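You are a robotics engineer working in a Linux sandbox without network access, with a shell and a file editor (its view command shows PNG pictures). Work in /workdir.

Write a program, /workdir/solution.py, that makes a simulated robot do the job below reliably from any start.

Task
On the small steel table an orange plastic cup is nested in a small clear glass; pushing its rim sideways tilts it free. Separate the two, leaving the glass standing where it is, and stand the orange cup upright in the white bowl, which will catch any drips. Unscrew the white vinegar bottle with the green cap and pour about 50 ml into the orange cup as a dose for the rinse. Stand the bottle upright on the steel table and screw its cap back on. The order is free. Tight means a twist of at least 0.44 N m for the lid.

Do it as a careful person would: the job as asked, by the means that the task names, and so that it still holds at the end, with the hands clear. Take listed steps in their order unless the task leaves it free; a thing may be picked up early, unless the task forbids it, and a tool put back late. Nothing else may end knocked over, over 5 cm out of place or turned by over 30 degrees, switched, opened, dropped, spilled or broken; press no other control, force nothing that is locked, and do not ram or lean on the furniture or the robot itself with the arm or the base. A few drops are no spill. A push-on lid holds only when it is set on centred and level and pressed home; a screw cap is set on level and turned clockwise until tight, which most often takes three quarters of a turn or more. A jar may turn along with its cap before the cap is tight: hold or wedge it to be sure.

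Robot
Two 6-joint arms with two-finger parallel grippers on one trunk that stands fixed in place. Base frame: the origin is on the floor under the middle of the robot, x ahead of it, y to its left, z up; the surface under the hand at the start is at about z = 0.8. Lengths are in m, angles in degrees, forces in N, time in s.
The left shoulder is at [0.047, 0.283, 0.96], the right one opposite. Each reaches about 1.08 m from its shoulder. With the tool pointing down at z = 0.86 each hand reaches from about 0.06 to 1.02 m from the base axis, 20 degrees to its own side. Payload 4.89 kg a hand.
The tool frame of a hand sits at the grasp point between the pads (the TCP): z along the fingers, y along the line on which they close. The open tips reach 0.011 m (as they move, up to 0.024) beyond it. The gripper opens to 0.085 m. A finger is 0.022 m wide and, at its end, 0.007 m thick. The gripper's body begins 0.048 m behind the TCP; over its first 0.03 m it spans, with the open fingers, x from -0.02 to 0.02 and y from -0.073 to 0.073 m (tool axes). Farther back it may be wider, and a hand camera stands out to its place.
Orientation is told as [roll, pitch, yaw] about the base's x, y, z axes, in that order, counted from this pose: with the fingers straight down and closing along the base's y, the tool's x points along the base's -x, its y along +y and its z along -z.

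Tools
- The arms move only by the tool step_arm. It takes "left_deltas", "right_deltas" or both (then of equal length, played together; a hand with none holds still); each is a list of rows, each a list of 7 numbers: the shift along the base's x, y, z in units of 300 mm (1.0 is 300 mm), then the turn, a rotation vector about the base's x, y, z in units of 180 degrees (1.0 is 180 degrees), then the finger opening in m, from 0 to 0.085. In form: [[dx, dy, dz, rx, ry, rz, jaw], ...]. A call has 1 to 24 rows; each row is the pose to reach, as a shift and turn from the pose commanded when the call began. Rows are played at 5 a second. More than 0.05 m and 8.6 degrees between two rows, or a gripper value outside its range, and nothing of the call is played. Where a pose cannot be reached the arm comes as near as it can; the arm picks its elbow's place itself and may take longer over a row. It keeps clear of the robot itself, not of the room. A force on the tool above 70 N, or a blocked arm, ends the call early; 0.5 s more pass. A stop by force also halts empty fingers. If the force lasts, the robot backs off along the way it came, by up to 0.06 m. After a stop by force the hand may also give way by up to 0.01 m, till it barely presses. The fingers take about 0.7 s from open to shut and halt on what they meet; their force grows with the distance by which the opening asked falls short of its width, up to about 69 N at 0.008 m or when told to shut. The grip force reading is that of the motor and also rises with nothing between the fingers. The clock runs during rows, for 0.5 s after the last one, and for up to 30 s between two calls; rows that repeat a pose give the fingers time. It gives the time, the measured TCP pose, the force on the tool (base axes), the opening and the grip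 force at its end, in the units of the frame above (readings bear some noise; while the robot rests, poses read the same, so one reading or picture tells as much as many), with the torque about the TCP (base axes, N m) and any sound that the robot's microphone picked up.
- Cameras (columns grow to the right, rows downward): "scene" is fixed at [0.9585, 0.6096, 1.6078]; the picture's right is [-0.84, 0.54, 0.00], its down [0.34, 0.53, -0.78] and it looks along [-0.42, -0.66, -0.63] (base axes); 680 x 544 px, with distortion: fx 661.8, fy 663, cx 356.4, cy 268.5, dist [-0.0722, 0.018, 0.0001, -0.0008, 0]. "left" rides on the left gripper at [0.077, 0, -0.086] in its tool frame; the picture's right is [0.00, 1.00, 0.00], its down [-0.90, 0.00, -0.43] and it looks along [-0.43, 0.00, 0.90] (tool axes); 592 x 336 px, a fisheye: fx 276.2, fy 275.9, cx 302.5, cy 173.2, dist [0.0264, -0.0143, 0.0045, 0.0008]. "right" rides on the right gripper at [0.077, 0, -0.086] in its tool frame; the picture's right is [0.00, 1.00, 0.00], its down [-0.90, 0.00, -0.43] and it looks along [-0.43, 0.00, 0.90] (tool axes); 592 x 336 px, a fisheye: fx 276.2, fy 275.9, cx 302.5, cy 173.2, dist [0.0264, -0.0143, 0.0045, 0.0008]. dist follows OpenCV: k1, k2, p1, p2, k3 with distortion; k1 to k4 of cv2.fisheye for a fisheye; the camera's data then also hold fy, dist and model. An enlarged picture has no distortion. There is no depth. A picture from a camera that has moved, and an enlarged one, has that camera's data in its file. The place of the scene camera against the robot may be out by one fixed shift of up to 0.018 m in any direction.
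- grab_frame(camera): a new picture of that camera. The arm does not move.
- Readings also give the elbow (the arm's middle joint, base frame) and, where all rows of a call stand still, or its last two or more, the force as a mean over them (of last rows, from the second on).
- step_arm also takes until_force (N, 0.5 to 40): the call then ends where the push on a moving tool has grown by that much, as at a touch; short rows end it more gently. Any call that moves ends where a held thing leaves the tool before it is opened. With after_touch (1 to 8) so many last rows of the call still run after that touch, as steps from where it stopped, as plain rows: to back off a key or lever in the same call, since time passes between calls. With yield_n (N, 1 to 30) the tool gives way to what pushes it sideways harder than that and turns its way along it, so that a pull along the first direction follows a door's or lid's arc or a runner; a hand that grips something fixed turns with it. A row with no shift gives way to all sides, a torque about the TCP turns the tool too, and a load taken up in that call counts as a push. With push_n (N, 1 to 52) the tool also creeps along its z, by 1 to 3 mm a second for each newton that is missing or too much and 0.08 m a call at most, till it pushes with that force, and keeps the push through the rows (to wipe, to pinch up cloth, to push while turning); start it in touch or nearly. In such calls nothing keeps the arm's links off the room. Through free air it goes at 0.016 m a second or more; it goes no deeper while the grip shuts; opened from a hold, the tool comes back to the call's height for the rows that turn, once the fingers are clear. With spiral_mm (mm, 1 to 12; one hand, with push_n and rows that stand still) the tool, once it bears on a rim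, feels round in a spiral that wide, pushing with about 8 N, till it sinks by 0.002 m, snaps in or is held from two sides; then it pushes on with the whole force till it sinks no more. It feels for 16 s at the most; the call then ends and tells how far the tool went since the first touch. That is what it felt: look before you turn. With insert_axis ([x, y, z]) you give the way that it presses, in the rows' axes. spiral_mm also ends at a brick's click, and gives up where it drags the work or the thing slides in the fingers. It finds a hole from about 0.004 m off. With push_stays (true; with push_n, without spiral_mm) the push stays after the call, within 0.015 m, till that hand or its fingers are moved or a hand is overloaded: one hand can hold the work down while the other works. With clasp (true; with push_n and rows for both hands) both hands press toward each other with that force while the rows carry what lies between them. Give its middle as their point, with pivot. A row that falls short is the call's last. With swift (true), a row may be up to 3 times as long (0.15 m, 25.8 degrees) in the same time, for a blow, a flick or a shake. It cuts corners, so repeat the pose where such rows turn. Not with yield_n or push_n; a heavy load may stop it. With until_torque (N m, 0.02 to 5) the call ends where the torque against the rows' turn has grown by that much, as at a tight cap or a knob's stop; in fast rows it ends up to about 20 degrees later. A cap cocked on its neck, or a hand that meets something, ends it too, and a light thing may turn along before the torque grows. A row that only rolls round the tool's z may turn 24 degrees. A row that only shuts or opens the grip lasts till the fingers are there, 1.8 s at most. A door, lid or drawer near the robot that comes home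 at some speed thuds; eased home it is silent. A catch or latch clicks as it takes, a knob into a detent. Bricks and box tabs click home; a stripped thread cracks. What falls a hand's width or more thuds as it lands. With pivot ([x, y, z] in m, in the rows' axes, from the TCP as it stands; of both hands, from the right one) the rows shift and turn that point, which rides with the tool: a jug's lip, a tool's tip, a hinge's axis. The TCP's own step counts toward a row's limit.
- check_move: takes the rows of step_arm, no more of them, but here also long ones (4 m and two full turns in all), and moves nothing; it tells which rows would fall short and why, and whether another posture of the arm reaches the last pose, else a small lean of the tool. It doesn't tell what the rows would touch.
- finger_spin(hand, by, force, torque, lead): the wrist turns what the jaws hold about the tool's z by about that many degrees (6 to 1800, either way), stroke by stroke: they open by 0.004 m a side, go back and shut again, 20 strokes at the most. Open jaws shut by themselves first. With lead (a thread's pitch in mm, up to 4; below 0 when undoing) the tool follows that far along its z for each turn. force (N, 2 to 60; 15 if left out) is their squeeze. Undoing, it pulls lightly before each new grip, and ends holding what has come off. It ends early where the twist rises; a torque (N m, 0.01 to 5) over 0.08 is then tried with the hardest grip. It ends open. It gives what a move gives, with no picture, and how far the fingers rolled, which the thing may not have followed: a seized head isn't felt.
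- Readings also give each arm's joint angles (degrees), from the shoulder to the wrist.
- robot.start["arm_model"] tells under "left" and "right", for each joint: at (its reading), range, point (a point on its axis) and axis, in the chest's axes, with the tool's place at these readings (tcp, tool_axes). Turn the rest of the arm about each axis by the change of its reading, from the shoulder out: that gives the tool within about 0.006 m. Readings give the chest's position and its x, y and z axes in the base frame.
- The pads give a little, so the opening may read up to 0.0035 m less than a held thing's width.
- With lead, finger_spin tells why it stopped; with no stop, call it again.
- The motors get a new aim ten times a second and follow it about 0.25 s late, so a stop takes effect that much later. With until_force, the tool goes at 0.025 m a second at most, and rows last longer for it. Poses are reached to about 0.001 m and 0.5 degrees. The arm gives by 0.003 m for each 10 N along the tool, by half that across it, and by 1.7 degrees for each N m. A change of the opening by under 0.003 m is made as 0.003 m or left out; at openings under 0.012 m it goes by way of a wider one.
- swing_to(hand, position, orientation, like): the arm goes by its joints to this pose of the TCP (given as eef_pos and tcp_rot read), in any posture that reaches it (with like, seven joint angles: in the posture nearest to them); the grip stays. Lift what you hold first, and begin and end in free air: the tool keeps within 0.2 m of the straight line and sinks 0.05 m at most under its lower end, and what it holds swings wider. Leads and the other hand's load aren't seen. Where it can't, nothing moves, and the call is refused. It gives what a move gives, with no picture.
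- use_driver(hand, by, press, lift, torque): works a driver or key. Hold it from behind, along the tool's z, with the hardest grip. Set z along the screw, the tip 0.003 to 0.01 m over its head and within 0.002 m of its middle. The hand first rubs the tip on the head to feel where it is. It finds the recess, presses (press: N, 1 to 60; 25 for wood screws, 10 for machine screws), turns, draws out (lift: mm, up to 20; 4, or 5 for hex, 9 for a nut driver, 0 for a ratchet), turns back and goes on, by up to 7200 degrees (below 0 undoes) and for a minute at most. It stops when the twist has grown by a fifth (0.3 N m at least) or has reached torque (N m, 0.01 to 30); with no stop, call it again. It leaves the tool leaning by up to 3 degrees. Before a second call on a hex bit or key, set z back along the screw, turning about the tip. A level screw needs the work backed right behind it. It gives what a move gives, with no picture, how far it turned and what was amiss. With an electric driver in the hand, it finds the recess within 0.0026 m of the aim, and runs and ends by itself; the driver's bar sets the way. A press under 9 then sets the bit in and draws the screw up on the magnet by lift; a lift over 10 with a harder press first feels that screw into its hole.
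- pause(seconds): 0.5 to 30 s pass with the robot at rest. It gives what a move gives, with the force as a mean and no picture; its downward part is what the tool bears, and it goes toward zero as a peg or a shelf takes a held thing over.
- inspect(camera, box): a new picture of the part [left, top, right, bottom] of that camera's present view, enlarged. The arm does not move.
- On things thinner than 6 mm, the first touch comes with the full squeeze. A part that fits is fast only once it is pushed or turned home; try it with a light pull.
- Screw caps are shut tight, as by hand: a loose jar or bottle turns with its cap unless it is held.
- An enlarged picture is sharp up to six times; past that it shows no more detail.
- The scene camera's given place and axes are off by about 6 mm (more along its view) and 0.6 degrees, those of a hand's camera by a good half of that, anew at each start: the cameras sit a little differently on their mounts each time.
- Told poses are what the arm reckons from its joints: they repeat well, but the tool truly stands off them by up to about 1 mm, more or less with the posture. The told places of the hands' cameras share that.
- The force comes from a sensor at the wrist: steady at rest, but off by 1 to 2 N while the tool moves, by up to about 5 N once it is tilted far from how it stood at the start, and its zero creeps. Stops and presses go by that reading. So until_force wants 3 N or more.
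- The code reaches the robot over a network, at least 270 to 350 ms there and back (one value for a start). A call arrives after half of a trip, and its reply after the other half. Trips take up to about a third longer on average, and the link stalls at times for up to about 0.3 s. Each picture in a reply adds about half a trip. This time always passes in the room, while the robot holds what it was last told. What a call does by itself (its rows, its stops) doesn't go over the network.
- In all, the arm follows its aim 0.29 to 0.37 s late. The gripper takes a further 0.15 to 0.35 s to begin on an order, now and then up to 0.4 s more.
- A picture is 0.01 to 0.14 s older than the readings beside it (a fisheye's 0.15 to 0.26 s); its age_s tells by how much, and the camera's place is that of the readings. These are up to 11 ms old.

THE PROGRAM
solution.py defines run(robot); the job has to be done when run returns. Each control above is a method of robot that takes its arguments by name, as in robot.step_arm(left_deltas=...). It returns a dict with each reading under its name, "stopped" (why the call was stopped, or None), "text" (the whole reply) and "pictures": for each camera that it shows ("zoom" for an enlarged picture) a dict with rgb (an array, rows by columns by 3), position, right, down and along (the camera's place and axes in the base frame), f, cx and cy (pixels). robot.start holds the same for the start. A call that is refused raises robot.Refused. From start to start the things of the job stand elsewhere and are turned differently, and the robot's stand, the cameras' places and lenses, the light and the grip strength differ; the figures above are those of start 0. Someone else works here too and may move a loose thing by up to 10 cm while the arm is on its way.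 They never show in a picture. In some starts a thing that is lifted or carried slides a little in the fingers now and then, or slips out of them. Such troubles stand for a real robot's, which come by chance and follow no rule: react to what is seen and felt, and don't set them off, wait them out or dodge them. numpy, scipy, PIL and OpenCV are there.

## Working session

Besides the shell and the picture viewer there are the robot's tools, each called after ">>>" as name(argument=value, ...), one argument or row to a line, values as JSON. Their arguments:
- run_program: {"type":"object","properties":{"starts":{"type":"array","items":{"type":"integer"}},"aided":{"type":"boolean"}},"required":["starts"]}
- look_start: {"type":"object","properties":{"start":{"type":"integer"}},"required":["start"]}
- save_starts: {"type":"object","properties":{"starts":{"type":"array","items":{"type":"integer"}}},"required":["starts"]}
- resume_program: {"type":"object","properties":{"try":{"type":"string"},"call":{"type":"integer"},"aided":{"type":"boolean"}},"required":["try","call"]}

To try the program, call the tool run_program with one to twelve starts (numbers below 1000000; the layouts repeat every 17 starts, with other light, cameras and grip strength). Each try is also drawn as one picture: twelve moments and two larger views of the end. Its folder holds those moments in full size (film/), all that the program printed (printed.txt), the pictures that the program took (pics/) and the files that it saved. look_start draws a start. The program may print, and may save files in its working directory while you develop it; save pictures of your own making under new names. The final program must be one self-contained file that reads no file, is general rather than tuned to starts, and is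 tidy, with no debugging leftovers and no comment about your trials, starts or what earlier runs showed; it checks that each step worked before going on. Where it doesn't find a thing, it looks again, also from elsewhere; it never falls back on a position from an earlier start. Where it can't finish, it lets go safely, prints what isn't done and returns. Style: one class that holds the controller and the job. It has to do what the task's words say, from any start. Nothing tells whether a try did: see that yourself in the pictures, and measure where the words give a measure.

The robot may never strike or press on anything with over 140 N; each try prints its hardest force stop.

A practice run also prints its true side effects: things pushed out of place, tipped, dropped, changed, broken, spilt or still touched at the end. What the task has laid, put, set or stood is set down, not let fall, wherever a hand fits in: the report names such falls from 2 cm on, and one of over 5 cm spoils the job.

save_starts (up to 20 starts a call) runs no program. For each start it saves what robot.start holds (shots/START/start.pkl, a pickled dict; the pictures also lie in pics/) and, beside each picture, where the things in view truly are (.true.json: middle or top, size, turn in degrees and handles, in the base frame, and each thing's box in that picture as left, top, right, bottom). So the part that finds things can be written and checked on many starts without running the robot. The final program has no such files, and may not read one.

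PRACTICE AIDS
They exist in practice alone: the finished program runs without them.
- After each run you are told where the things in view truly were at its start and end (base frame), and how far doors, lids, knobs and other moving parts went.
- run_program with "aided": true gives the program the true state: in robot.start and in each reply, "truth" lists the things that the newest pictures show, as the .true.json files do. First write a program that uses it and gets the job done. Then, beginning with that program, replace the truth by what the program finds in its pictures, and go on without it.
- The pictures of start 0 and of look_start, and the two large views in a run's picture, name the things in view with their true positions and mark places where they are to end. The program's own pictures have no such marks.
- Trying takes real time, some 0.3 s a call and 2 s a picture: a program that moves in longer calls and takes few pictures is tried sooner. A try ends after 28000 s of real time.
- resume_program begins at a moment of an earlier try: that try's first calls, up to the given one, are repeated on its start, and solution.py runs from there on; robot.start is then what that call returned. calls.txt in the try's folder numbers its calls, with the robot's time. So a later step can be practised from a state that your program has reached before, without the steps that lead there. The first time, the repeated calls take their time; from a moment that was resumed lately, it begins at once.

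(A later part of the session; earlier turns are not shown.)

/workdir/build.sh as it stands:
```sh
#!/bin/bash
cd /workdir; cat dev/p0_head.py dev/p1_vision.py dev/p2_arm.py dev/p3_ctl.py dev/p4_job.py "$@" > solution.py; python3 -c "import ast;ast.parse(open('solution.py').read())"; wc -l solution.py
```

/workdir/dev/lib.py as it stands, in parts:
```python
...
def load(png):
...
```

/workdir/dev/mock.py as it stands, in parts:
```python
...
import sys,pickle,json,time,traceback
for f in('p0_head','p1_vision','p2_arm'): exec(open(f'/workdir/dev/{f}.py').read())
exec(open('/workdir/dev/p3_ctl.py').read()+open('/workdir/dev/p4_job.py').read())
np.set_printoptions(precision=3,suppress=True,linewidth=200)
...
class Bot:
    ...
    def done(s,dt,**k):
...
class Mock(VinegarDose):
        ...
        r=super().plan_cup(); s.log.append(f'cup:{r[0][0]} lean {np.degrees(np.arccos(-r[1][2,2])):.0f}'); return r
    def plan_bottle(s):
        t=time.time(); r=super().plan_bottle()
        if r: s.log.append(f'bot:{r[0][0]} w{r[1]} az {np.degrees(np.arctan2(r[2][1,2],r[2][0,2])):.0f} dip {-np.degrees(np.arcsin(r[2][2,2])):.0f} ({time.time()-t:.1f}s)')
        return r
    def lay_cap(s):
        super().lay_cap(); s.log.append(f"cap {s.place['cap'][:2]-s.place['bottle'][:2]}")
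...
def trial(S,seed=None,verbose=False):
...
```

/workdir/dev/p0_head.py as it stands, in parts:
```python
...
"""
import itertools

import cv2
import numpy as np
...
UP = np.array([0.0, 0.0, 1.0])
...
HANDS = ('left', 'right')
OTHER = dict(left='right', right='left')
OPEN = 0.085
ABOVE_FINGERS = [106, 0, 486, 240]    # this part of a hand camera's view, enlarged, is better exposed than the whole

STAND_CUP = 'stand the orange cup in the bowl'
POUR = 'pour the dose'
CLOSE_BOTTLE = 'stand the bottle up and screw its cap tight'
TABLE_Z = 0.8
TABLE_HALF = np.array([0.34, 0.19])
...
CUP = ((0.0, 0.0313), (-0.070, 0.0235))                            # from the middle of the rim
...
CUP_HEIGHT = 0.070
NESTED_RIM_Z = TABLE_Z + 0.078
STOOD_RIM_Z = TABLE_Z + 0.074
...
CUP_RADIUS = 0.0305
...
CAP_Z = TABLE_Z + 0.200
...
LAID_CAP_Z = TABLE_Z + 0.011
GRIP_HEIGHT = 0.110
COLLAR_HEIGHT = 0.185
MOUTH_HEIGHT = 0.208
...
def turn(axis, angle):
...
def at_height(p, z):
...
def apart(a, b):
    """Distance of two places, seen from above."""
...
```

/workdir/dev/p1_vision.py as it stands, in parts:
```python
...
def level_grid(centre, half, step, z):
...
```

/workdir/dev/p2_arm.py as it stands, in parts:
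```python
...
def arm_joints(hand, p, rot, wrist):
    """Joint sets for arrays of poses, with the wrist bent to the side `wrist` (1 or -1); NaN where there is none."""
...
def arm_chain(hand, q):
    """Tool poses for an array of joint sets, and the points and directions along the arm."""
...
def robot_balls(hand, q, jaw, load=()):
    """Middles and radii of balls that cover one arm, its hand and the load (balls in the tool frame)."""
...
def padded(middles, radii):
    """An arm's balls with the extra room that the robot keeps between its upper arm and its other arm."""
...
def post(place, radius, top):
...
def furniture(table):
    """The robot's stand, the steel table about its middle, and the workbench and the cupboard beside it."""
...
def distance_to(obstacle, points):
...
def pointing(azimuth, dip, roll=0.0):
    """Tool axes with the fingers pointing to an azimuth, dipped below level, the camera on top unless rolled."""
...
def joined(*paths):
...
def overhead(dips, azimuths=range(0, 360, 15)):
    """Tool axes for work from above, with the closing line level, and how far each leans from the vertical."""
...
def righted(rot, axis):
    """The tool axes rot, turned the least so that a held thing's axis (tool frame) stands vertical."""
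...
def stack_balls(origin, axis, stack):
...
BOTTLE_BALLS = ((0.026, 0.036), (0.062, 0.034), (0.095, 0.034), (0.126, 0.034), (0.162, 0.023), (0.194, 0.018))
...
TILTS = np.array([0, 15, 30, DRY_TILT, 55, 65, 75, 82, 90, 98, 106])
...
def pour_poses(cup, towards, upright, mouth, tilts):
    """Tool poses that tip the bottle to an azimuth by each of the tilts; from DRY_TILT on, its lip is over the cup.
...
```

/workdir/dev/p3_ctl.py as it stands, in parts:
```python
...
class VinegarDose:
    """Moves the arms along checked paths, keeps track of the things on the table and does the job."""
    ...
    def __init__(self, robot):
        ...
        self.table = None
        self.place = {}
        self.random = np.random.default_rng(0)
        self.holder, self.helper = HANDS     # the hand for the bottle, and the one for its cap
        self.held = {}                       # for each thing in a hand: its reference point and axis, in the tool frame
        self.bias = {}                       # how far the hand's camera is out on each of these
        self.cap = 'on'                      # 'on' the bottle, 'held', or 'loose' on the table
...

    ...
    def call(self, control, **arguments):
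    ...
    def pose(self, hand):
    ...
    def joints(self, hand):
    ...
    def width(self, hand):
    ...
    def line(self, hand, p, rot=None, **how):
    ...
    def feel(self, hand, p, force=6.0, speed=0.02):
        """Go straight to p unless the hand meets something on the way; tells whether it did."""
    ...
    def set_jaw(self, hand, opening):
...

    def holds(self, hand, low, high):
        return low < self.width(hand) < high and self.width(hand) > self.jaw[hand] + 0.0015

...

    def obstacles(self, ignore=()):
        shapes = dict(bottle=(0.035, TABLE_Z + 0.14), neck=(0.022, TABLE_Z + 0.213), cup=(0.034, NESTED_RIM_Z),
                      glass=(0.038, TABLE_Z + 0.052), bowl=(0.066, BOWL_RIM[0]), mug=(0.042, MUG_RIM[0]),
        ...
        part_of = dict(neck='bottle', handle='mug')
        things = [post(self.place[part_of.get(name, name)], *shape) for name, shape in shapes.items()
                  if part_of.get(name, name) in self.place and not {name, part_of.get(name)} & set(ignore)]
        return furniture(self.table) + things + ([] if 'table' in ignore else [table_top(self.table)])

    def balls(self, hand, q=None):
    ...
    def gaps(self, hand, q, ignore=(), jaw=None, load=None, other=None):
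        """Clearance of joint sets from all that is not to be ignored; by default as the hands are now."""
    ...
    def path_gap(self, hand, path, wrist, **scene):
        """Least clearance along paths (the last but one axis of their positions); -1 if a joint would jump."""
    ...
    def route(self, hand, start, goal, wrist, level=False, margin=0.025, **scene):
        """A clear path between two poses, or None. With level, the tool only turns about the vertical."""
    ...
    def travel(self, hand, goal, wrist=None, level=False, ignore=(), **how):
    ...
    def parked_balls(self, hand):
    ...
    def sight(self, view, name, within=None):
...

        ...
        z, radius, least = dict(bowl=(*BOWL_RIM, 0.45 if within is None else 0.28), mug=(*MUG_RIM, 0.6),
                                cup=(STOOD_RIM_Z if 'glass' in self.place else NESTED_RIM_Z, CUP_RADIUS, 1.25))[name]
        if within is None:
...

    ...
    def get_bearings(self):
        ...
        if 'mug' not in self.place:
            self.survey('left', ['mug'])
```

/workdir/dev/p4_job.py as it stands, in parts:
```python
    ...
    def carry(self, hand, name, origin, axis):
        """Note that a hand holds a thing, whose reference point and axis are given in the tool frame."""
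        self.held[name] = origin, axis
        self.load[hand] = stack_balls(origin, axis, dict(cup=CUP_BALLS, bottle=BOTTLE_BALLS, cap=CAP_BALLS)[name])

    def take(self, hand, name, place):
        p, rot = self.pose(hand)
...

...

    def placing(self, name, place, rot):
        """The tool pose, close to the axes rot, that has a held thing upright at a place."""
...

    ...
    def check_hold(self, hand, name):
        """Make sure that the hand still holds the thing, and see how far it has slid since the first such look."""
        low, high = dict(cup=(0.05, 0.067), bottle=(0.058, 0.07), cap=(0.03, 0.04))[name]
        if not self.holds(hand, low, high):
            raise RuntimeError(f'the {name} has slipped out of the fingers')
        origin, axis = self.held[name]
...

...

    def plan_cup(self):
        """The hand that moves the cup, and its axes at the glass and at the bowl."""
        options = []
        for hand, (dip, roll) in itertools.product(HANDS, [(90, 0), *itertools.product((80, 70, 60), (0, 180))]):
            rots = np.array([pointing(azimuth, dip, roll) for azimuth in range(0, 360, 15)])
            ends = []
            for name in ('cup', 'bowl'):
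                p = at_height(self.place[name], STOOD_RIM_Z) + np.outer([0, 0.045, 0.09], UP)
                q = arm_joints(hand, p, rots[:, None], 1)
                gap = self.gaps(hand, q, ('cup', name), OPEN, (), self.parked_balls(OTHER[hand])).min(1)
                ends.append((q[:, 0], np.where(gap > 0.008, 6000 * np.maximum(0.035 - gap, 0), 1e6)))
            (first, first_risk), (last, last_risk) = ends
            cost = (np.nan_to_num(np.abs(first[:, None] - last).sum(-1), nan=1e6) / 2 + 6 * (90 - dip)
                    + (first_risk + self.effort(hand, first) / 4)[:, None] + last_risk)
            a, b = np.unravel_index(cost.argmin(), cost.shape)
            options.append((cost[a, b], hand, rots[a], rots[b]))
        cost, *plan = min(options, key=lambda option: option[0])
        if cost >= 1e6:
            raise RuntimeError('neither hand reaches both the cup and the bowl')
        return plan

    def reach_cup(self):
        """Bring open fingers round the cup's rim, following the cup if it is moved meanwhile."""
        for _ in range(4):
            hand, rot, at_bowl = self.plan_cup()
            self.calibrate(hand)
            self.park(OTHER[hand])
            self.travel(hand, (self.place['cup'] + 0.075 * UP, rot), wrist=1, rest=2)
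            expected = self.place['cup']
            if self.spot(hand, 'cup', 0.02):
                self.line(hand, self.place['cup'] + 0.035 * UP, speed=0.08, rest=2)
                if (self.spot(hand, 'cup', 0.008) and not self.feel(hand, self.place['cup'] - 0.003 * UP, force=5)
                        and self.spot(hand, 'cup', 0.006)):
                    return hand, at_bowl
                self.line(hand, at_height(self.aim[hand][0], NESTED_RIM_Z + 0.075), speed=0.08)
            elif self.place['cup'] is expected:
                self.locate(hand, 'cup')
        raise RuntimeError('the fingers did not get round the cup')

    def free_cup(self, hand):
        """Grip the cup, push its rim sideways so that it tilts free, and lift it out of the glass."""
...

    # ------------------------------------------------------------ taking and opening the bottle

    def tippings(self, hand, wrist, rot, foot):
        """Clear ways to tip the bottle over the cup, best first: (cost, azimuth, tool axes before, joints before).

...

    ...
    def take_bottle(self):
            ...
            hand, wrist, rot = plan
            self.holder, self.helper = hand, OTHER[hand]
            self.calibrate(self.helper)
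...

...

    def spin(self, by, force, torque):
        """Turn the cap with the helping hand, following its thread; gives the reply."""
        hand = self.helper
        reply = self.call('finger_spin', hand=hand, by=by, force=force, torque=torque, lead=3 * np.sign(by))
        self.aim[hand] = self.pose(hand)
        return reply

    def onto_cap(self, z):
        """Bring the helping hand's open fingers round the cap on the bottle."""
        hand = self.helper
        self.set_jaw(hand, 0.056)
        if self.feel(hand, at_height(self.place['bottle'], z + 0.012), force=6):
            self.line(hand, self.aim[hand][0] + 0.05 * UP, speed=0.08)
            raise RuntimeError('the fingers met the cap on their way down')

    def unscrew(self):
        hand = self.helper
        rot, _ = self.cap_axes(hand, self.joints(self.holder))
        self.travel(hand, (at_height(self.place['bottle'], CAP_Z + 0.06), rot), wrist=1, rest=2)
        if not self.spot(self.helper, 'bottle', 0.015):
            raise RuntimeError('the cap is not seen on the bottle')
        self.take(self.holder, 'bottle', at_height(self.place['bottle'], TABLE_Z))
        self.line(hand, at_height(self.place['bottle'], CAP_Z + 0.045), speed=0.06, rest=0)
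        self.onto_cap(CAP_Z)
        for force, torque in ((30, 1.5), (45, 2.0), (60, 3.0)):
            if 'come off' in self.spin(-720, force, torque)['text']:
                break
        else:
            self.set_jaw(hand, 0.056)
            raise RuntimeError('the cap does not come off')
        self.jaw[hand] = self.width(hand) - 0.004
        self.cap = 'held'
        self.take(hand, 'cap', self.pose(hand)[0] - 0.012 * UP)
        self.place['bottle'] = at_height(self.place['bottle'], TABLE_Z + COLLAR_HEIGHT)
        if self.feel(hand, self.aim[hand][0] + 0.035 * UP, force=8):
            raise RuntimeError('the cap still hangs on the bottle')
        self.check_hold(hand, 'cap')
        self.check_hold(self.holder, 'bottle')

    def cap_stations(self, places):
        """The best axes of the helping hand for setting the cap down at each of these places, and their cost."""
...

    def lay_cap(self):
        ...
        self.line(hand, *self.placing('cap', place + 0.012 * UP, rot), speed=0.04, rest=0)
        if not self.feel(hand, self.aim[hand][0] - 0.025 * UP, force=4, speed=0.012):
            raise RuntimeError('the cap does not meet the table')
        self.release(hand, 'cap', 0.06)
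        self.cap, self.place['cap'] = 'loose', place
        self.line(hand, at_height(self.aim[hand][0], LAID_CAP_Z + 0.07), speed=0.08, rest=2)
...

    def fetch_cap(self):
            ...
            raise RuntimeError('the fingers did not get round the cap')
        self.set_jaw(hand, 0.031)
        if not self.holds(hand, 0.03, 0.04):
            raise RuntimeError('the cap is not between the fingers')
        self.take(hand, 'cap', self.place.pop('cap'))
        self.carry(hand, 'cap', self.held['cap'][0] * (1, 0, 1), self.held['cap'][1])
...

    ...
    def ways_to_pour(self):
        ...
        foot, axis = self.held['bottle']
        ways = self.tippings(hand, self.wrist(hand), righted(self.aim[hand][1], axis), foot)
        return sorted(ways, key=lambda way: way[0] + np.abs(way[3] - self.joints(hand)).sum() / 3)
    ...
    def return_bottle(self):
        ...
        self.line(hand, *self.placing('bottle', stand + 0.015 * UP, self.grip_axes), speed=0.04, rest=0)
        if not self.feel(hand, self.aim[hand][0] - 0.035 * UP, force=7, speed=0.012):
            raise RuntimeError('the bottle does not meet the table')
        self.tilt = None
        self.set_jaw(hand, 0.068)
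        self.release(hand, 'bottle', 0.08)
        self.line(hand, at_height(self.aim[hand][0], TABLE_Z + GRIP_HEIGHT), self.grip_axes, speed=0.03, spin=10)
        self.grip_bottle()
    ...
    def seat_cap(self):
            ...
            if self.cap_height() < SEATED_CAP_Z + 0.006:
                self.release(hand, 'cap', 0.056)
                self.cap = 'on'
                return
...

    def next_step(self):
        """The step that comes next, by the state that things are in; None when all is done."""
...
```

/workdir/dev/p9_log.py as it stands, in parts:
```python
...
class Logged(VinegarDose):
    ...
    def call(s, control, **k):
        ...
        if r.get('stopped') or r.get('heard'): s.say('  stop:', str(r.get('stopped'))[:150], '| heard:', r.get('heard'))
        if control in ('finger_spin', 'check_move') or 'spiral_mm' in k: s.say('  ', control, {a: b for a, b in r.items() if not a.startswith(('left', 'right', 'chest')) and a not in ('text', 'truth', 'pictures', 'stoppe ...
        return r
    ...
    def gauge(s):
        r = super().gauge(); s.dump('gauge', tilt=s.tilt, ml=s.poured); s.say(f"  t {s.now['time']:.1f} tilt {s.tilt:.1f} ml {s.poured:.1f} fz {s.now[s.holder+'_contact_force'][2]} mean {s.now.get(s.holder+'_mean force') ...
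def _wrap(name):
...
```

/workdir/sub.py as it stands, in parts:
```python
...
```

```bash
cd /workdir && cat > /tmp/ed3.py <<'EOF'
from sub import *
# ---- state
sub('p0_head.py', "import itertools\n", "import itertools\nfrom collections import Counter\n")
sub('p0_head.py', "OPEN = 0.085\n", "HOLDER, HELPER = HANDS                # the hand for the bottle, and the one for its cap\nOPEN = 0.085\n")
sub('p3_ctl.py', """        self.holder, self.helper = HANDS     # the hand for the bottle, and the one for its cap
        self.held = {}                       # for each thing in a hand: its reference point and axis, in the tool frame
""", """        self.holding = dict.fromkeys(HANDS)  # the name of the thing in each hand
        self.held = {}                       # for each of these: its reference point and axis, in the tool frame
""")
sub('p3_ctl.py', """        self.cap = 'on' """, """        self.rim_z = NESTED_RIM_Z            # the height of the cup's rim where it stands
        self.cap = 'on' """)
sub('p3_ctl.py', "cup=(STOOD_RIM_Z if 'glass' in self.place else NESTED_RIM_Z, CUP_RADIUS, 1.25)", "cup=(self.rim_z, CUP_RADIUS, 1.25)")
sub('p3_ctl.py', """    def holds(self, hand, low, high):
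        return low < self.width(hand) < high and""", """    def holds(self, hand, name):
        low, high = dict(cup=(0.045, 0.067), bottle=(0.058, 0.07), cap=(0.03, 0.04))[name]
        return low < self.width(hand) < high and""")
sub('p4_job.py', """        low, high = dict(cup=(0.05, 0.067), bottle=(0.058, 0.07), cap=(0.03, 0.04))[name]
        if not self.holds(hand, low, high):
""", """        if not self.holds(hand, name):
""")
sub('p4_job.py', """        self.held[name] = origin, axis
""", """        self.holding[hand] = name
        self.held[name] = origin, axis
""")
cut('p4_job.py', "    def take(self, hand, name, place):", "    def placing(", '''    def take(self, hand, name, place, axis=UP):
        p, rot = self.pose(hand)
        self.bias.pop(name, None)
        self.carry(hand, name, (place - p) @ rot, axis @ rot)

    def grip(self, hand, name, opening):
        self.set_jaw(hand, opening)
        if not self.holds(hand, name):
            self.set_jaw(hand, min(opening + 0.03, OPEN))
            raise RuntimeError(f'the {name} is not between the fingers')

    def release(self, hand, opening=OPEN):
        self.held.pop(self.holding[hand], None)
        self.holding[hand], self.load[hand] = None, ()
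        self.set_jaw(hand, opening)

''')
cut('p4_job.py', "    def plan_cup(self):", "    # ------------------------------------------------------------ taking and opening", '''    def plan_cup(self):
        """The hand that moves the cup, and its axes as it takes it."""
        options = []
        for hand, (dip, roll) in itertools.product(HANDS, [(90, 0), *itertools.product((80, 70, 60), (0, 180))]):
            rots = np.array([pointing(azimuth, dip, roll) for azimuth in range(0, 360, 15)])
            (first, first_risk), (last, last_risk) = (self.cup_stations(hand, rots, name) for name in ('cup', 'bowl'))
            cost = (np.nan_to_num(np.abs(first[:, None] - last).sum(-1), nan=1e6) / 2 + 6 * (90 - dip)
                    + (first_risk + self.effort(hand, first) / 4)[:, None] + last_risk).min(1)
            options.append((cost.min(), hand, rots[cost.argmin()]))
        cost, *plan = min(options, key=lambda option: option[0])
        if cost >= 1e6:
            raise RuntimeError('neither hand reaches both the cup and the bowl')
        return plan

    def cup_stations(self, hand, rots, name):
        """Joint sets for holding the cup where a thing stands, with each of these tool axes, and their risk."""
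        p = at_height(self.place[name], STOOD_RIM_Z) + np.outer([0, 0.045, 0.09], UP)
        q = arm_joints(hand, p, rots[:, None], 1)
        gap = self.gaps(hand, q, ('cup', 'glass', 'bowl' if self.rim_z == STOOD_RIM_Z else name, name), OPEN, (),
                        self.parked_balls(OTHER[hand])).min(1)
        return q[:, 0], np.where(gap > 0.008, 6000 * np.maximum(0.035 - gap, 0), 1e6)

    def reach_cup(self):
        """Bring open fingers round the cup's rim, following the cup if it is moved meanwhile; gives the hand."""
        for _ in range(4):
            hand, rot = self.plan_cup()
            self.calibrate(hand)
            self.park(OTHER[hand])
            self.jaw[hand] = OPEN
            self.travel(hand, (self.place['cup'] + 0.075 * UP, rot), wrist=1, rest=2)
            expected = self.place['cup']
            if self.spot(hand, 'cup', 0.02):
                self.line(hand, self.place['cup'] + 0.035 * UP, speed=0.08, rest=2)
                if (self.spot(hand, 'cup', 0.008) and not self.feel(hand, self.place['cup'] - 0.003 * UP, force=5)
                        and self.spot(hand, 'cup', 0.006)):
                    return hand
                self.line(hand, at_height(self.aim[hand][0], NESTED_RIM_Z + 0.075), speed=0.08)
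            elif self.place['cup'] is expected:
                self.locate(hand, 'cup')
        raise RuntimeError('the fingers did not get round the cup')

    def take_cup(self):
        """Grip the cup, push its rim sideways so that it tilts free of the glass, and lift it."""
        hand = self.reach_cup()
        self.grip(hand, 'cup', 0.057)
        rim = self.place.pop('cup')
        self.take(hand, 'cup', rim)
        self.check_hold(hand, 'cup')
        p, rot = self.aim[hand]
        if self.rim_z == NESTED_RIM_Z:
            self.place['glass'] = rim
            tilt = turn(np.cross(UP, rot[:, 1]), 4.0)
            heel = rim - CUP_HEIGHT * UP + CUP[1][1] * rot[:, 1]
            self.line(hand, heel + tilt @ (p - heel), tilt @ rot, speed=0.01, spin=6)
        self.line(hand, p + 0.025 * UP, rot, speed=0.03, spin=6, rest=0)
        self.line(hand, at_height(p, STOOD_RIM_Z + 0.085), speed=0.06, rest=2)
        self.check_hold(hand, 'cup')

    def hold_over_bowl(self, hand):
        """Bring the cup to where the bowl is seen under it."""
        self.glance(['bowl', 'bottle'])
        for attempt in range(6):
            over = at_height(self.place['bowl'], STOOD_RIM_Z + 0.08)
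            upright = righted(self.aim[hand][1], self.held['cup'][1])
            rots = np.array([turn(UP, angle) @ upright for angle in range(-165, 166, 15)])
            q, risk = self.cup_stations(hand, rots, 'bowl')
            rot = rots[np.argmin(self.effort(hand, q) + risk)]
            self.travel(hand, self.placing('cup', over, rot), level=True, speed=0.12, rest=2)
            if self.spot(hand, 'bowl', 0.015):
                return
            if apart(self.place['bowl'], over) < 0.001:
                aside = over + 0.05 * (1 + attempt) * UP - 0.05 * at_height(rot[:, 0], 0)
                self.travel(hand, self.placing('cup', aside, rot), level=True, speed=0.12, rest=2)
                self.spot(hand, 'bowl', 0.015)
        raise RuntimeError('the bowl is not under the cup')

    def stand_cup(self):
        hand, = (hand for hand in HANDS if self.holding[hand] == 'cup')
        self.hold_over_bowl(hand)
        self.check_hold(hand, 'cup')
        rim, rot = at_height(self.place['bowl'], STOOD_RIM_Z), self.aim[hand][1]
        self.line(hand, *self.placing('cup', rim + 0.06 * UP, rot), speed=0.06, rest=0)
        self.feel(hand, self.placing('cup', rim - 0.008 * UP, rot)[0], force=4)
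        self.check_hold(hand, 'cup')
        p, rot = self.pose(hand)
        if (p + rot @ self.held['cup'][0])[2] > STOOD_RIM_Z + 0.008:
            self.line(hand, at_height(p, STOOD_RIM_Z + 0.085), speed=0.06)
            raise RuntimeError('the cup does not reach the floor of the bowl')
        self.release(hand)
        self.place['cup'], self.rim_z = rim, STOOD_RIM_Z
        self.line(hand, p + 0.075 * UP, speed=0.08, rest=2)
        if not self.spot(hand, 'cup', 0.02) or apart(self.place['cup'], self.place['bowl']) > 0.015:
            raise RuntimeError('the cup does not stand in the bowl')
        self.to_do.remove(STAND_CUP)

''')
cut('p4_job.py', "    def tippings(self, hand", "    def spin(self", '''    def tippings(self, wrist, rot, foot):
        """Clear ways to tip the bottle over the cup, best first: (cost, azimuth, tool axes before, joints before).

        rot are any tool axes with the bottle vertical, and foot is the middle of its foot in the tool frame.
        """
        axis = rot.T @ UP
        scene = dict(jaw=0.064, load=stack_balls(foot, axis, BOTTLE_BALLS), other=self.parked_balls(HELPER))
        facing = np.degrees(np.arctan2(rot[1, 2], rot[0, 2]))
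        sides = np.array([-110, -90, -70, -50, 50, 70, 90, 110])
        found = []
        for towards in range(0, 360, 15):
            uprights = np.array([turn(UP, towards + side - facing) @ rot for side in sides])
            p, rots = pour_poses(self.place['cup'], towards, uprights, foot + MOUTH_HEIGHT * axis, TILTS)
            room = self.path_gap(HOLDER, (p, rots), wrist, ignore=('bottle', 'cup', 'bowl', 'table'), **scene)
            for k in np.flatnonzero(room > 0.012):
                if self.path_gap(HOLDER, (p[k], rots[k]), wrist, ignore=('bottle',), **scene) > 0.005:
                    q = arm_joints(HOLDER, p[k], rots[k], wrist)
                    cost = (4000 * max(0.045 - room[k], 0) + 1.5 * abs(abs(sides[k]) - 90)
                            + np.ptp(q[:, :5], axis=0).sum() / 4 + 2 * max(35 - np.abs(q[:, 4]).min(), 0))
                    found.append((cost, towards, uprights[k], q[0]))
        return sorted(found, key=lambda way: way[0])

    def cap_axes(self, hand, place, other):
        """Tool axes, pointing down, for work on the cap of a bottle at a place, and the hand's least clearance there.

        other are the balls of the other arm.
        """
        rots, _ = overhead((90,), range(0, 360, 20))
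        p = at_height(place, CAP_Z + 0.012) + np.outer([0, 0.03, 0.06], UP)
        q = arm_joints(hand, p, rots[:, None], 1)
        roll = np.nan_to_num(np.abs(q[:, 0, 5]))
        return rots[roll.argmin()], self.gaps(hand, q[roll < 160], ('bottle',), 0.056, (), other).min()

    def plan_bottle(self, place):
        """The wrist's posture and the tool axes for taking a bottle at a place from the side; None if there are none."""
        grip = at_height(place, TABLE_Z + GRIP_HEIGHT)
        scene = dict(ignore=('bottle',), other=self.parked_balls(HELPER))
        options = []
        for wrist, dip in itertools.product((-1, 1), (5, 12)):
            rots = np.array([pointing(azimuth, dip) for azimuth in range(-180, 180, 10)])
            inwards = np.array([0.11, 0.07, 0.035, 0, 0, 0])[:, None] * rots[:, None, :, 2]
            p = grip - inwards + np.outer([0, 0, 0, 0, 0.05, 0.10], UP)
            q = arm_joints(HOLDER, p, rots[:, None], wrist)
            room = self.path_gap(HOLDER, (p, rots[:, None]), wrist, jaw=OPEN, load=(), **scene)
            usable = [k for k in np.flatnonzero(room > 0.01)
                      if self.cap_axes(HELPER, place, padded(*robot_balls(HOLDER, q[k, 3], 0.064)))[1] > 0.012]
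            foot = -GRIP_HEIGHT * UP @ rots[0]
            ways = self.tippings(wrist, rots[0], foot) if usable else []
            for k in usable if ways else ():
                costs = [way[0] + np.abs(way[3] - q[k, -1]).sum() / 3 for way in ways]
                cost = (min(costs) + 5000 * max(0.04 - room[k], 0) + 2 * max(35 - np.abs(q[k, :, 4]).min(), 0) + 5 * dip)
                options.append((cost, wrist, rots[k], foot, ways[np.argmin(costs)][3]))
        for _, wrist, rot, foot, before in sorted(options, key=lambda option: option[0])[:8]:
            if self.route(HOLDER, (grip + 0.03 * UP, rot), arm_chain(HOLDER, before)[:2], wrist, level=True,
                          jaw=0.064, load=stack_balls(foot, UP @ rot, BOTTLE_BALLS), **scene) is not None:
                return wrist, rot
        return None

    def better_place(self):
        """A free place, not far from the bottle, where the two hands can work on it."""
        places = level_grid(self.table, TABLE_HALF - 0.07, 0.05, CAP_Z).reshape(-1, 3)
        room = np.min([distance_to(thing, at_height(place, TABLE_Z)) for thing in self.things(('bottle',)) for place in places]
                      ).reshape(-1, len(places)) if False else np.min(
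            [distance_to(thing, places - (CAP_Z - TABLE_Z) * UP) for thing in self.things(('bottle',))], axis=0)
        away = np.linalg.norm(places - self.place['bottle'], axis=1)
        cost = away + np.linalg.norm((places - self.table)[:, :2], axis=1) + 2 * np.maximum(0.1 - room, 0)
        for k in [k for k in np.argsort(cost) if room[k] > 0.06 and away[k] > 0.05][:12]:
            if self.plan_bottle(places[k]) is not None:
                return places[k]
        raise RuntimeError('there is no place where the two hands can work on the bottle')

    def move_bottle(self):
        """Carry the shut bottle by its cap, close over the table, to a better place."""
        goal = self.better_place()
        hand = max(HANDS, key=lambda hand: min(0.04, *(self.cap_axes(hand, place, self.parked_balls(OTHER[hand]))[1]
                                                       for place in (self.place['bottle'], goal))))
        self.calibrate(hand)
        self.park(OTHER[hand])
        self.over_cap(hand)
        self.onto_cap(hand)
        self.grip(hand, 'cap', 0.026)
        self.take(hand, 'bottle', at_height(self.place['bottle'], TABLE_Z))
        self.line(hand, self.aim[hand][0] + 0.02 * UP, speed=0.04)
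        self.travel(hand, self.placing('bottle', at_height(goal, TABLE_Z + 0.02), self.aim[hand][1]), level=True,
                    ignore=('bottle',), speed=0.08)
        self.place['bottle'] = goal
        self.set_down(hand, 0.056)
        self.line(hand, at_height(goal, CAP_Z + 0.07), speed=0.08, rest=2)
        if not self.spot(hand, 'bottle', 0.02):
            raise RuntimeError('the bottle does not stand where it was put')

    def take_bottle(self):
        """Grip the standing bottle from the side, with the other hand looking on from above."""
        for _ in range(4):
            self.glance(['bottle', 'bowl', 'cup'])
            plan = self.plan_bottle(self.place['bottle'])
            if plan is None:
                self.move_bottle()
                continue
            wrist, rot = plan
            self.calibrate(HELPER)
            self.park(HELPER)
            grip = at_height(self.place['bottle'], TABLE_Z + GRIP_HEIGHT)
            self.jaw[HOLDER] = OPEN
            self.travel(HOLDER, (grip - 0.11 * rot[:, 2], rot), wrist=wrist)
            above, _ = self.cap_axes(HELPER, grip, self.balls(HOLDER))
            self.travel(HELPER, (at_height(grip, CAP_Z + 0.07), above), wrist=1, rest=2)
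            if not self.spot(HELPER, 'bottle', 0.012):
                continue
            grip = at_height(self.place['bottle'], TABLE_Z + GRIP_HEIGHT)
            self.line(HOLDER, grip - 0.055 * rot[:, 2], speed=0.08)
            if self.spot(HELPER, 'bottle', 0.003) and not self.feel(HOLDER, grip, force=6) and self.spot(HELPER, 'bottle', 0.004):
                self.grip_bottle()
                return
            self.line(HOLDER, grip - 0.11 * rot[:, 2], speed=0.08)
        raise RuntimeError('the fingers did not get round the bottle')

    def grip_bottle(self):
        self.set_jaw(HOLDER, 0.072)
        self.grip(HOLDER, 'bottle', 0.054)
        self.take(HOLDER, 'bottle', at_height(self.place['bottle'], TABLE_Z))
        self.grip_axes = self.aim[HOLDER][1]

''')
sub('p4_job.py', """        room = np.min([distance_to(thing, at_height(place, TABLE_Z)) for thing in self.things(('bottle',)) for place in places]
                      ).reshape(-1, len(places)) if False else np.min(
            [distance_to(thing, places - (CAP_Z - TABLE_Z) * UP) for thing in self.things(('bottle',))], axis=0)
""", """        room = np.min([distance_to(thing, places - (CAP_Z - TABLE_Z) * UP) for thing in self.things(('bottle',))], axis=0)
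""")
cut('p3_ctl.py', "    def obstacles(self, ignore=()):", "        shapes = dict(", "    def things(self, ignore=()):\n")
sub('p3_ctl.py', """        things = [post(self.place[part_of.get(name, name)], *shape) for name, shape in shapes.items()
                  if part_of.get(name, name) in self.place and not {name, part_of.get(name)} & set(ignore)]
        return furniture(self.table) + things + (""", """        return [post(self.place[part_of.get(name, name)], *shape) for name, shape in shapes.items()
                if part_of.get(name, name) in self.place and not {name, part_of.get(name)} & set(ignore)]

    def obstacles(self, ignore=()):
        return furniture(self.table) + self.things(ignore) + (""")
cut('p4_job.py', "    def spin(self", "    def cap_stations(", '''    def spin(self, by, force, torque):
        """Turn the cap with the helping hand, following its thread; gives the reply."""
        reply = self.call('finger_spin', hand=HELPER, by=by, force=force, torque=torque, lead=3 * np.sign(by))
        self.aim[HELPER] = self.pose(HELPER)
        return reply

    def over_cap(self, hand):
        """Bring a hand, pointing down, over the cap on the bottle."""
        rot, _ = self.cap_axes(hand, self.place['bottle'], self.balls(OTHER[hand]))
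        self.jaw[hand] = 0.056
        self.travel(hand, (at_height(self.place['bottle'], CAP_Z + 0.06), rot), wrist=1, rest=2)
        if not self.spot(hand, 'bottle', 0.015):
            raise RuntimeError('the cap is not seen under the hand')
        self.line(hand, at_height(self.place['bottle'], CAP_Z + 0.045), speed=0.06, rest=0)

    def onto_cap(self, hand):
        """Lower the open fingers round the cap on the bottle."""
        if self.feel(hand, at_height(self.place['bottle'], CAP_Z + 0.012), force=6):
            raise RuntimeError('the fingers met the cap on their way down')

    def unscrew(self):
        self.over_cap(HELPER)
        self.take(HOLDER, 'bottle', at_height(self.place['bottle'], TABLE_Z))
        self.onto_cap(HELPER)
        for force, torque in ((30, 1.5), (45, 2.0), (60, 3.0)):
            if 'come off' in self.spin(-720, force, torque)['text']:
                break
        else:
            raise RuntimeError('the cap does not come off')
        self.jaw[HELPER] = self.width(HELPER) - 0.004
        self.cap = 'held'
        self.take(HELPER, 'cap', self.pose(HELPER)[0] - 0.012 * UP)
        self.place['bottle'] = at_height(self.place['bottle'], TABLE_Z + COLLAR_HEIGHT)
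        if self.feel(HELPER, self.aim[HELPER][0] + 0.035 * UP, force=8):
            raise RuntimeError('the cap still hangs on the bottle')
        self.check_hold(HELPER, 'cap')
        self.check_hold(HOLDER, 'bottle')

''')
sub('p4_job.py', """    def placing(self""", '''    def set_down(self, hand, opening):
        """Lower the held thing until it meets the table, and let go of it."""
        if not self.feel(hand, self.aim[hand][0] - 0.035 * UP, force=4 if self.holding[hand] != 'bottle' else 7, speed=0.012):
            raise RuntimeError(f'the {self.holding[hand]} does not meet the table')
        self.release(hand, opening)

    def placing(self''')
sub('p4_job.py', """        if not self.feel(hand, self.aim[hand][0] - 0.025 * UP, force=4, speed=0.012):
            raise RuntimeError('the cap does not meet the table')
        self.release(hand, 'cap', 0.06)
""", """        self.set_down(hand, 0.06)
""")
sub('p4_job.py', """        self.set_jaw(hand, 0.031)
        if not self.holds(hand, 0.03, 0.04):
            raise RuntimeError('the cap is not between the fingers')
""", """        self.grip(hand, 'cap', 0.031)
""")
sub('p4_job.py', """        self.cap = 'held'
        self.check_hold(hand, 'cap')
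        self.line(hand, self.aim[hand][0] + 0.04 * UP, speed=0.06, rest=0)
""", """        self.cap = 'held'
        self.line(hand, self.aim[hand][0] + 0.02 * UP, speed=0.06, rest=2)
        self.check_hold(hand, 'cap')
""")
sub('p4_job.py', "ways = self.tippings(hand, self.wrist(hand), righted", "ways = self.tippings(self.wrist(hand), righted")
sub('p4_job.py', """        if not self.feel(hand, self.aim[hand][0] - 0.035 * UP, force=7, speed=0.012):
            raise RuntimeError('the bottle does not meet the table')
        self.tilt = None
        self.set_jaw(hand, 0.068)
        self.release(hand, 'bottle', 0.08)
""", """        self.set_down(hand, 0.068)
        self.tilt = None
        self.set_jaw(hand, 0.08)
""")
sub('p4_job.py', "rot, _ = self.cap_axes(hand, self.joints(self.holder))", "rot, _ = self.cap_axes(hand, self.place['bottle'], self.balls(HOLDER))")
sub('p4_job.py', "self.release(hand, 'cap', 0.056)", "self.release(hand, 0.056)")
sub('p4_job.py', """        self.set_jaw(hand, 0.068)
        self.release(hand, 'bottle')
""", """        self.release(hand, 0.068)
        self.set_jaw(hand, OPEN)
""")
cut('p4_job.py', "    def next_step(self):", None, '''    def draw_back(self, hand):
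        """Open an empty hand and take it away from whatever is close to it."""
        p, rot = self.aim[hand]
        if self.gaps(hand, self.joints(hand)[None], jaw=self.width(hand))[0] < 0.015:
            self.set_jaw(hand, min(max(self.jaw[hand], self.width(hand) + 0.02), OPEN))
            self.line(hand, p + 0.07 * UP if rot[2, 2] < -0.5 else p - 0.11 * rot[:, 2], speed=0.06)

    def lose(self, hand):
        """Note that the held thing has left the fingers; it is looked for under the hand."""
        name, (p, rot) = self.holding[hand], self.pose(hand)
        under = p + rot @ self.held[name][0]
        self.release(hand, self.jaw[hand])
        if name == 'bottle':
            self.place[name], self.tilt = at_height(under, self.place[name][2]), None
        elif name == 'cap':
            self.place[name], self.cap = at_height(under, LAID_CAP_Z), 'loose'
        else:
            self.place[name], self.rim_z = at_height(under, TABLE_Z + CUP_HEIGHT), TABLE_Z + CUP_HEIGHT

    def recover(self):
        """After a step has gone wrong: right the bottle, see what the hands hold, and look where things are."""
        if self.tilt:
            self.tip(0.0)
        self.call('pause', seconds=1.5)
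        for hand in (HELPER, HOLDER):
            name = self.holding[hand]
            if name is not None and not self.holds(hand, name):
                self.lose(hand)
            if self.holding[hand] is None:
                self.draw_back(hand)
        self.glance([name for name in ('cup', 'bowl', 'bottle', 'cap', 'mug') if name in self.place and name not in self.held])

    def next_step(self):
        """The step that comes next, by the state that things are in; None when all is done."""
        if 'mug' not in self.place and 'glass' not in self.place and not self.error[HELPER].any():
            return self.get_bearings
        if STAND_CUP in self.to_do:
            return self.stand_cup if 'cup' in self.held else self.take_cup
        if CLOSE_BOTTLE not in self.to_do:
            return self.leave_bottle if 'bottle' in self.held else None
        if 'bottle' not in self.held:
            return self.take_bottle
        if POUR in self.to_do:
            return dict(on=self.unscrew, held=self.lay_cap, loose=self.pour)[self.cap]
        if self.tilt is not None:
            return self.return_bottle
        return dict(loose=self.fetch_cap, held=self.seat_cap, on=self.tighten)[self.cap]

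    def attempt(self, step, *arguments):
        """Run a step; tells whether it worked."""
        try:
            step(*arguments)
            return True
        except (RuntimeError, self.robot.Refused) as trouble:
            print(f"{step.__name__.replace('_', ' ')}: {trouble}")
            return False

    def work(self):
        failures = Counter()
        while (step := self.next_step()) is not None and failures[step.__name__] < 4:
            if not self.attempt(step):
                failures[step.__name__] += 1
                self.attempt(self.recover)
        self.park(HELPER)
        self.park(HOLDER, self.wrist(HOLDER))


def run(robot):
    VinegarDose(robot).work()
''')
sub('p4_job.py', "if 'mug' not in self.place and 'glass' not in self.place and not self.error[HELPER].any():", "if not self.oriented:")
sub('p3_ctl.py', "        self.place = {}\n", "        self.oriented = False\n        self.place = {}\n")
sub('p3_ctl.py', """            self.survey('left', ['mug'])
""", """            self.survey('left', ['mug'])
        self.oriented = True
""")
for f in ('p4_job.py','p9_log.py','mock.py'):
    s=open('/workdir/dev/'+f).read()
    for a,b in (('self.holder','HOLDER'),('self.helper','HELPER'),('s.holder','HOLDER'),('s.helper','HELPER')): s=s.replace(a,b)
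    open('/workdir/dev/'+f,'w').write(s)
sub('mock.py', """    def plan_bottle(s):
        t=time.time(); r=super().plan_bottle()
        if r: s.log.append(f'bot:{r[0][0]} w{r[1]} az {np.degrees(np.arctan2(r[2][1,2],r[2][0,2])):.0f} dip {-np.degrees(np.arcsin(r[2][2,2])):.0f} ({time.time()-t:.1f}s)')
        return r
""", """    def plan_bottle(s,place):
        t=time.time(); r=super().plan_bottle(place)
        s.log.append(f'w{r[0]} az {np.degrees(np.arctan2(r[1][1,2],r[1][0,2])):.0f} dip {-np.degrees(np.arcsin(r[1][2,2])):.0f} ({time.time()-t:.1f}s)' if r else 'none')
        return r
    def better_place(s):
        r=super().better_place(); s.goal=r; s.log.append(f'MOVE {r[:2]}'); return r
    def set_down(s,hand,opening):
        if s.holding[hand]=='bottle' and opening==0.056: s.P['bottle']=s.goal
        super().set_down(hand,opening)
    def attempt(s,step,*a):
        step(*a); return True
""")
sub('mock.py', "[2:5])", "[3:6])")
EOF
python3 /tmp/ed3.py && ./build.sh dev/p9_log.py && (OMP_NUM_THREADS=1 python3 dev/mock.py 0 1 2 3 4 5 6 7 8 > /tmp/m1.txt & OMP_NUM_THREADS=1 python3 dev/mock.py 9 10 11 12 13 14 15 16 > /tmp/m2.txt; wait; cat /tmp/m1.txt /tmp/m2.txt | cut -c1-12,60-220)
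```

```text
1716 solution.py
0 None  B [0cup:l lean 0 w-1 az 10 dip 5 (0.7s) cap [ 0.132 -0.053] to 75 az 5 | t 399 calls 214 cpu 5
1 None  B [0| cup:l lean 0 w1 az -110 dip 5 (0.8s) cap [ 0.059 -0.133] to 315 az -115 | t 389 calls 210 cpu 4
2 None  B [  ok | cup:l lean 0 w-1 az -50 dip 5 (0.4s) cap [0.138 0.164] to 270 az -20 | t 396 calls 214 cpu 4
3 None  B [0| cup:r lean 0 w-1 az -10 dip 5 (0.9s) cap [ 0.162 -0.105] to 60 az -10 | t 397 calls 215 cpu 6
4 None  B [0| cup:l lean 0 none w1 az -140 dip 5 (0.5s) MOVE [0.4  0.13] w1 az -140 dip 5 (0.5s) cap [-0.075 -0.125] to 285 az -145 | t 427 calls 233 cpu 5
5 None  B [  ok | cup:r lean 0 w-1 az -50 dip 5 (0.7s) cap [0.152 0.152] to 45 az -25 | t 400 calls 215 cpu 4
6 None  B [0| cup:l lean 0 w1 az -140 dip 5 (0.8s) cap [ 0.198 -0.038] to 270 az -160 | t 402 calls 215 cpu 5
7 None  B [  ok | cup:r lean 0 w-1 az -30 dip 5 (0.6s) cap [0.204 0.116] to 60 az -10 | t 400 calls 217 cpu 4
8 None  B [  ] ok | cup:l lean 0 w-1 az -50 dip 5 (0.6s) cap [-0.085 -0.123] to 255 az -35 | t 392 calls 213 cpu 5
9 None  B [  ok | cup:l lean 0 w-1 az -10 dip 5 (1.0s) cap [0.142 0.157] to 60 az -10 | t 408 calls 218 cpu 6
10 None  B [ | cup:l lean 0 w1 az -140 dip 5 (0.6s) cap [-0.048 -0.125] to 300 az -130 | t 392 calls 213 cpu 4
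11 None  B [ | cup:r lean 0 w1 az -130 dip 5 (0.7s) cap [ 0.017 -0.139] to 255 az -175 | t 388 calls 209 cpu 5
12 None  B [ | cup:l lean 0 w1 az -120 dip 5 (0.8s) cap [ 0.16  -0.082] to 300 az -130 | t 393 calls 213 cpu 5
13 None  B [] ok | cup:r lean 0 w1 az -140 dip 5 (0.6s) cap [ 0.068 -0.146] to 270 az -160 | t 385 calls 210 cpu 5
14 None  B [ | cup:l lean 0 w1 az -130 dip 5 (0.9s) cap [-0.048 -0.127] to 300 az -130 | t 388 calls 210 cpu 4
15 None  B [ | cup:l lean 0 w1 az -130 dip 5 (0.7s) cap [-0.085 -0.11 ] to 300 az -130 | t 391 calls 211 cpu 4
16 None  B [ok | cup:l lean 0 w1 az -140 dip 5 (0.7s) cap [ 0.227 -0.011] to 300 az -130 | t 388 calls 211 cpu 5
```

```bash
cd /workdir && grep -c " ok " /tmp/m1.txt /tmp/m2.txt; (OMP_NUM_THREADS=1 timeout 560 python3 dev/mock.py r 100 160 > /tmp/m1.txt & OMP_NUM_THREADS=1 timeout 560 python3 dev/mock.py r 160 220 > /tmp/m2.txt; wait; cat /tmp/m1.txt /tmp/m2.txt | grep -v " ok " | cut -c1-260; cat /tmp/m1.txt /tmp/m2.txt | grep -c MOVE)
```

```text
/tmp/m1.txt:9
/tmp/m2.txt:8
13 132 bottle B [0.625 0.039] W [ 0.459 -0.031] C [ 0.79  -0.065] FAIL there is no clear way for the right arm @ lay_cap>lay_cap>travel | cup:r lean 0 w1 az -130 dip 5 (0.6s) | t 186 calls 84 cpu 4
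6 159 cup B [0.477 0.018] W [0.433 0.203] C [0.834 0.07 ] FAIL there is no clear way for the right arm @ return_bottle>park>travel | cup:l lean 0 w1 az -150 dip 5 (0.9s) cap [ 0.223 -0.038] to 135 az -155 | t 300 calls 176 cpu 8
58
4 174 cup B [0.6  0.08] W [ 0.453 -0.075] C [ 0.704 -0.014] FAIL there is no clear way for the right arm @ lay_cap>lay_cap>travel | cup:l lean 0 none w1 az -130 dip 5 (0.8s) MOVE [0.6  0.08] w1 az -130 dip 5 (0.8s) | t 233 calls 108 cpu 6
5 175 bowl B [ 0.373 -0.097] W [0.674 0.072] C [ 0.79  -0.105] FAIL there is no free place for the cap @ lay_cap>lay_cap | cup:r lean 0 w1 az -170 dip 5 (0.7s) | t 185 calls 84 cpu 4
58
4
```

```bash
cd /workdir && cat > /tmp/l5.py <<'EOF'
import sys; a=sys.argv[1:]
src=open('/workdir/dev/mock.py').read().split("if __name__")[0]; exec(src)
class M(Mock):
    def route(s,hand,start,goal,wrist,level=False,margin=0.025,**scene):
        r=super().route(hand,start,goal,wrist,level,margin,**scene)
        if r is None:
            q=arm_joints(hand,*joined(*((p[None], rot[None]) for p, rot in (start, goal))),wrist)
            print('noroute',hand,start[0],goal[0],level,q.round(),s.gaps(hand,q,**scene),'other',s.joints(OTHER[hand]).round(),s.aim[OTHER[hand]][0])
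        return r
Mock=M
for k in a: trial(int(k)%17,int(k))
EOF
OMP_NUM_THREADS=1 python3 /tmp/l5.py 132 159 174 175 | cut -c1-300
```

```text
noroute right [0.625 0.039 1.047] [0.825 0.03  0.858] True [[ 28.  32.  63.  95.  90.   8.]
 [ 22.  66.  30.  95.  90. -18.]] [0.001 0.025] other [ 5. 58. 56. 32. 35.  7.] [0.625 0.039 0.91 ]
13 132 bottle B [0.625 0.039] W [ 0.459 -0.031] C [ 0.79  -0.065] FAIL there is no clear way for the right arm @ lay_cap>lay_cap>travel | cup:r lean 0 w1 az -130 dip 5 (0.6s) | t 186 calls 84 cpu 5
noroute right [0.374 0.124 0.917] [ 0.34 -0.3   1.26] False [[ 49.  21. 121. 179.  95. 162.]
 [ -3. -26.  92.  66.  90.  -3.]] [0.045 0.07 ] other [ 4. 43. 69. 28. 61.  3.] [0.496 0.14  0.999]
noroute right [0.374 0.124 0.917] [ 0.34 -0.3   1.26] False [[ 49.  21. 121. 179.  95. 162.]
 [ -3. -26.  92.  66.  90.  -3.]] [0.045 0.07 ] other [ 4. 43. 69. 28. 61.  3.] [0.496 0.14  0.999]
6 159 cup B [0.477 0.018] W [0.433 0.203] C [0.834 0.07 ] FAIL there is no clear way for the right arm @ return_bottle>park>travel | cup:l lean 0 w1 az -150 dip 5 (0.8s) cap [ 0.223 -0.038] to 135 az -155 | t 300 calls 176 cpu 7
noroute right [0.6   0.08  1.047] [0.8   0.055 0.858] True [[ 32.  33.  61.  94.  90.  -8.]
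 [ 24.  63.  34.  97.  90. -16.]] [0.001 0.025] other [ 2. 53. 65. 36. 39.  6.] [0.6  0.08 0.91]
4 174 cup B [0.6  0.08] W [ 0.453 -0.075] C [ 0.704 -0.014] FAIL there is no clear way for the right arm @ lay_cap>lay_cap>travel | cup:l lean 0 none w1 az -130 dip 5 (0.6s) MOVE [0.6  0.08] w1 az -130 dip 5 (0.6s) | t 233 calls 108 cpu 6
5 175 bowl B [ 0.373 -0.097] W [0.674 0.072] C [ 0.79  -0.105] FAIL there is no free place for the cap @ lay_cap>lay_cap | cup:r lean 0 w1 az -170 dip 5 (0.6s) | t 185 calls 84 cpu 3
```

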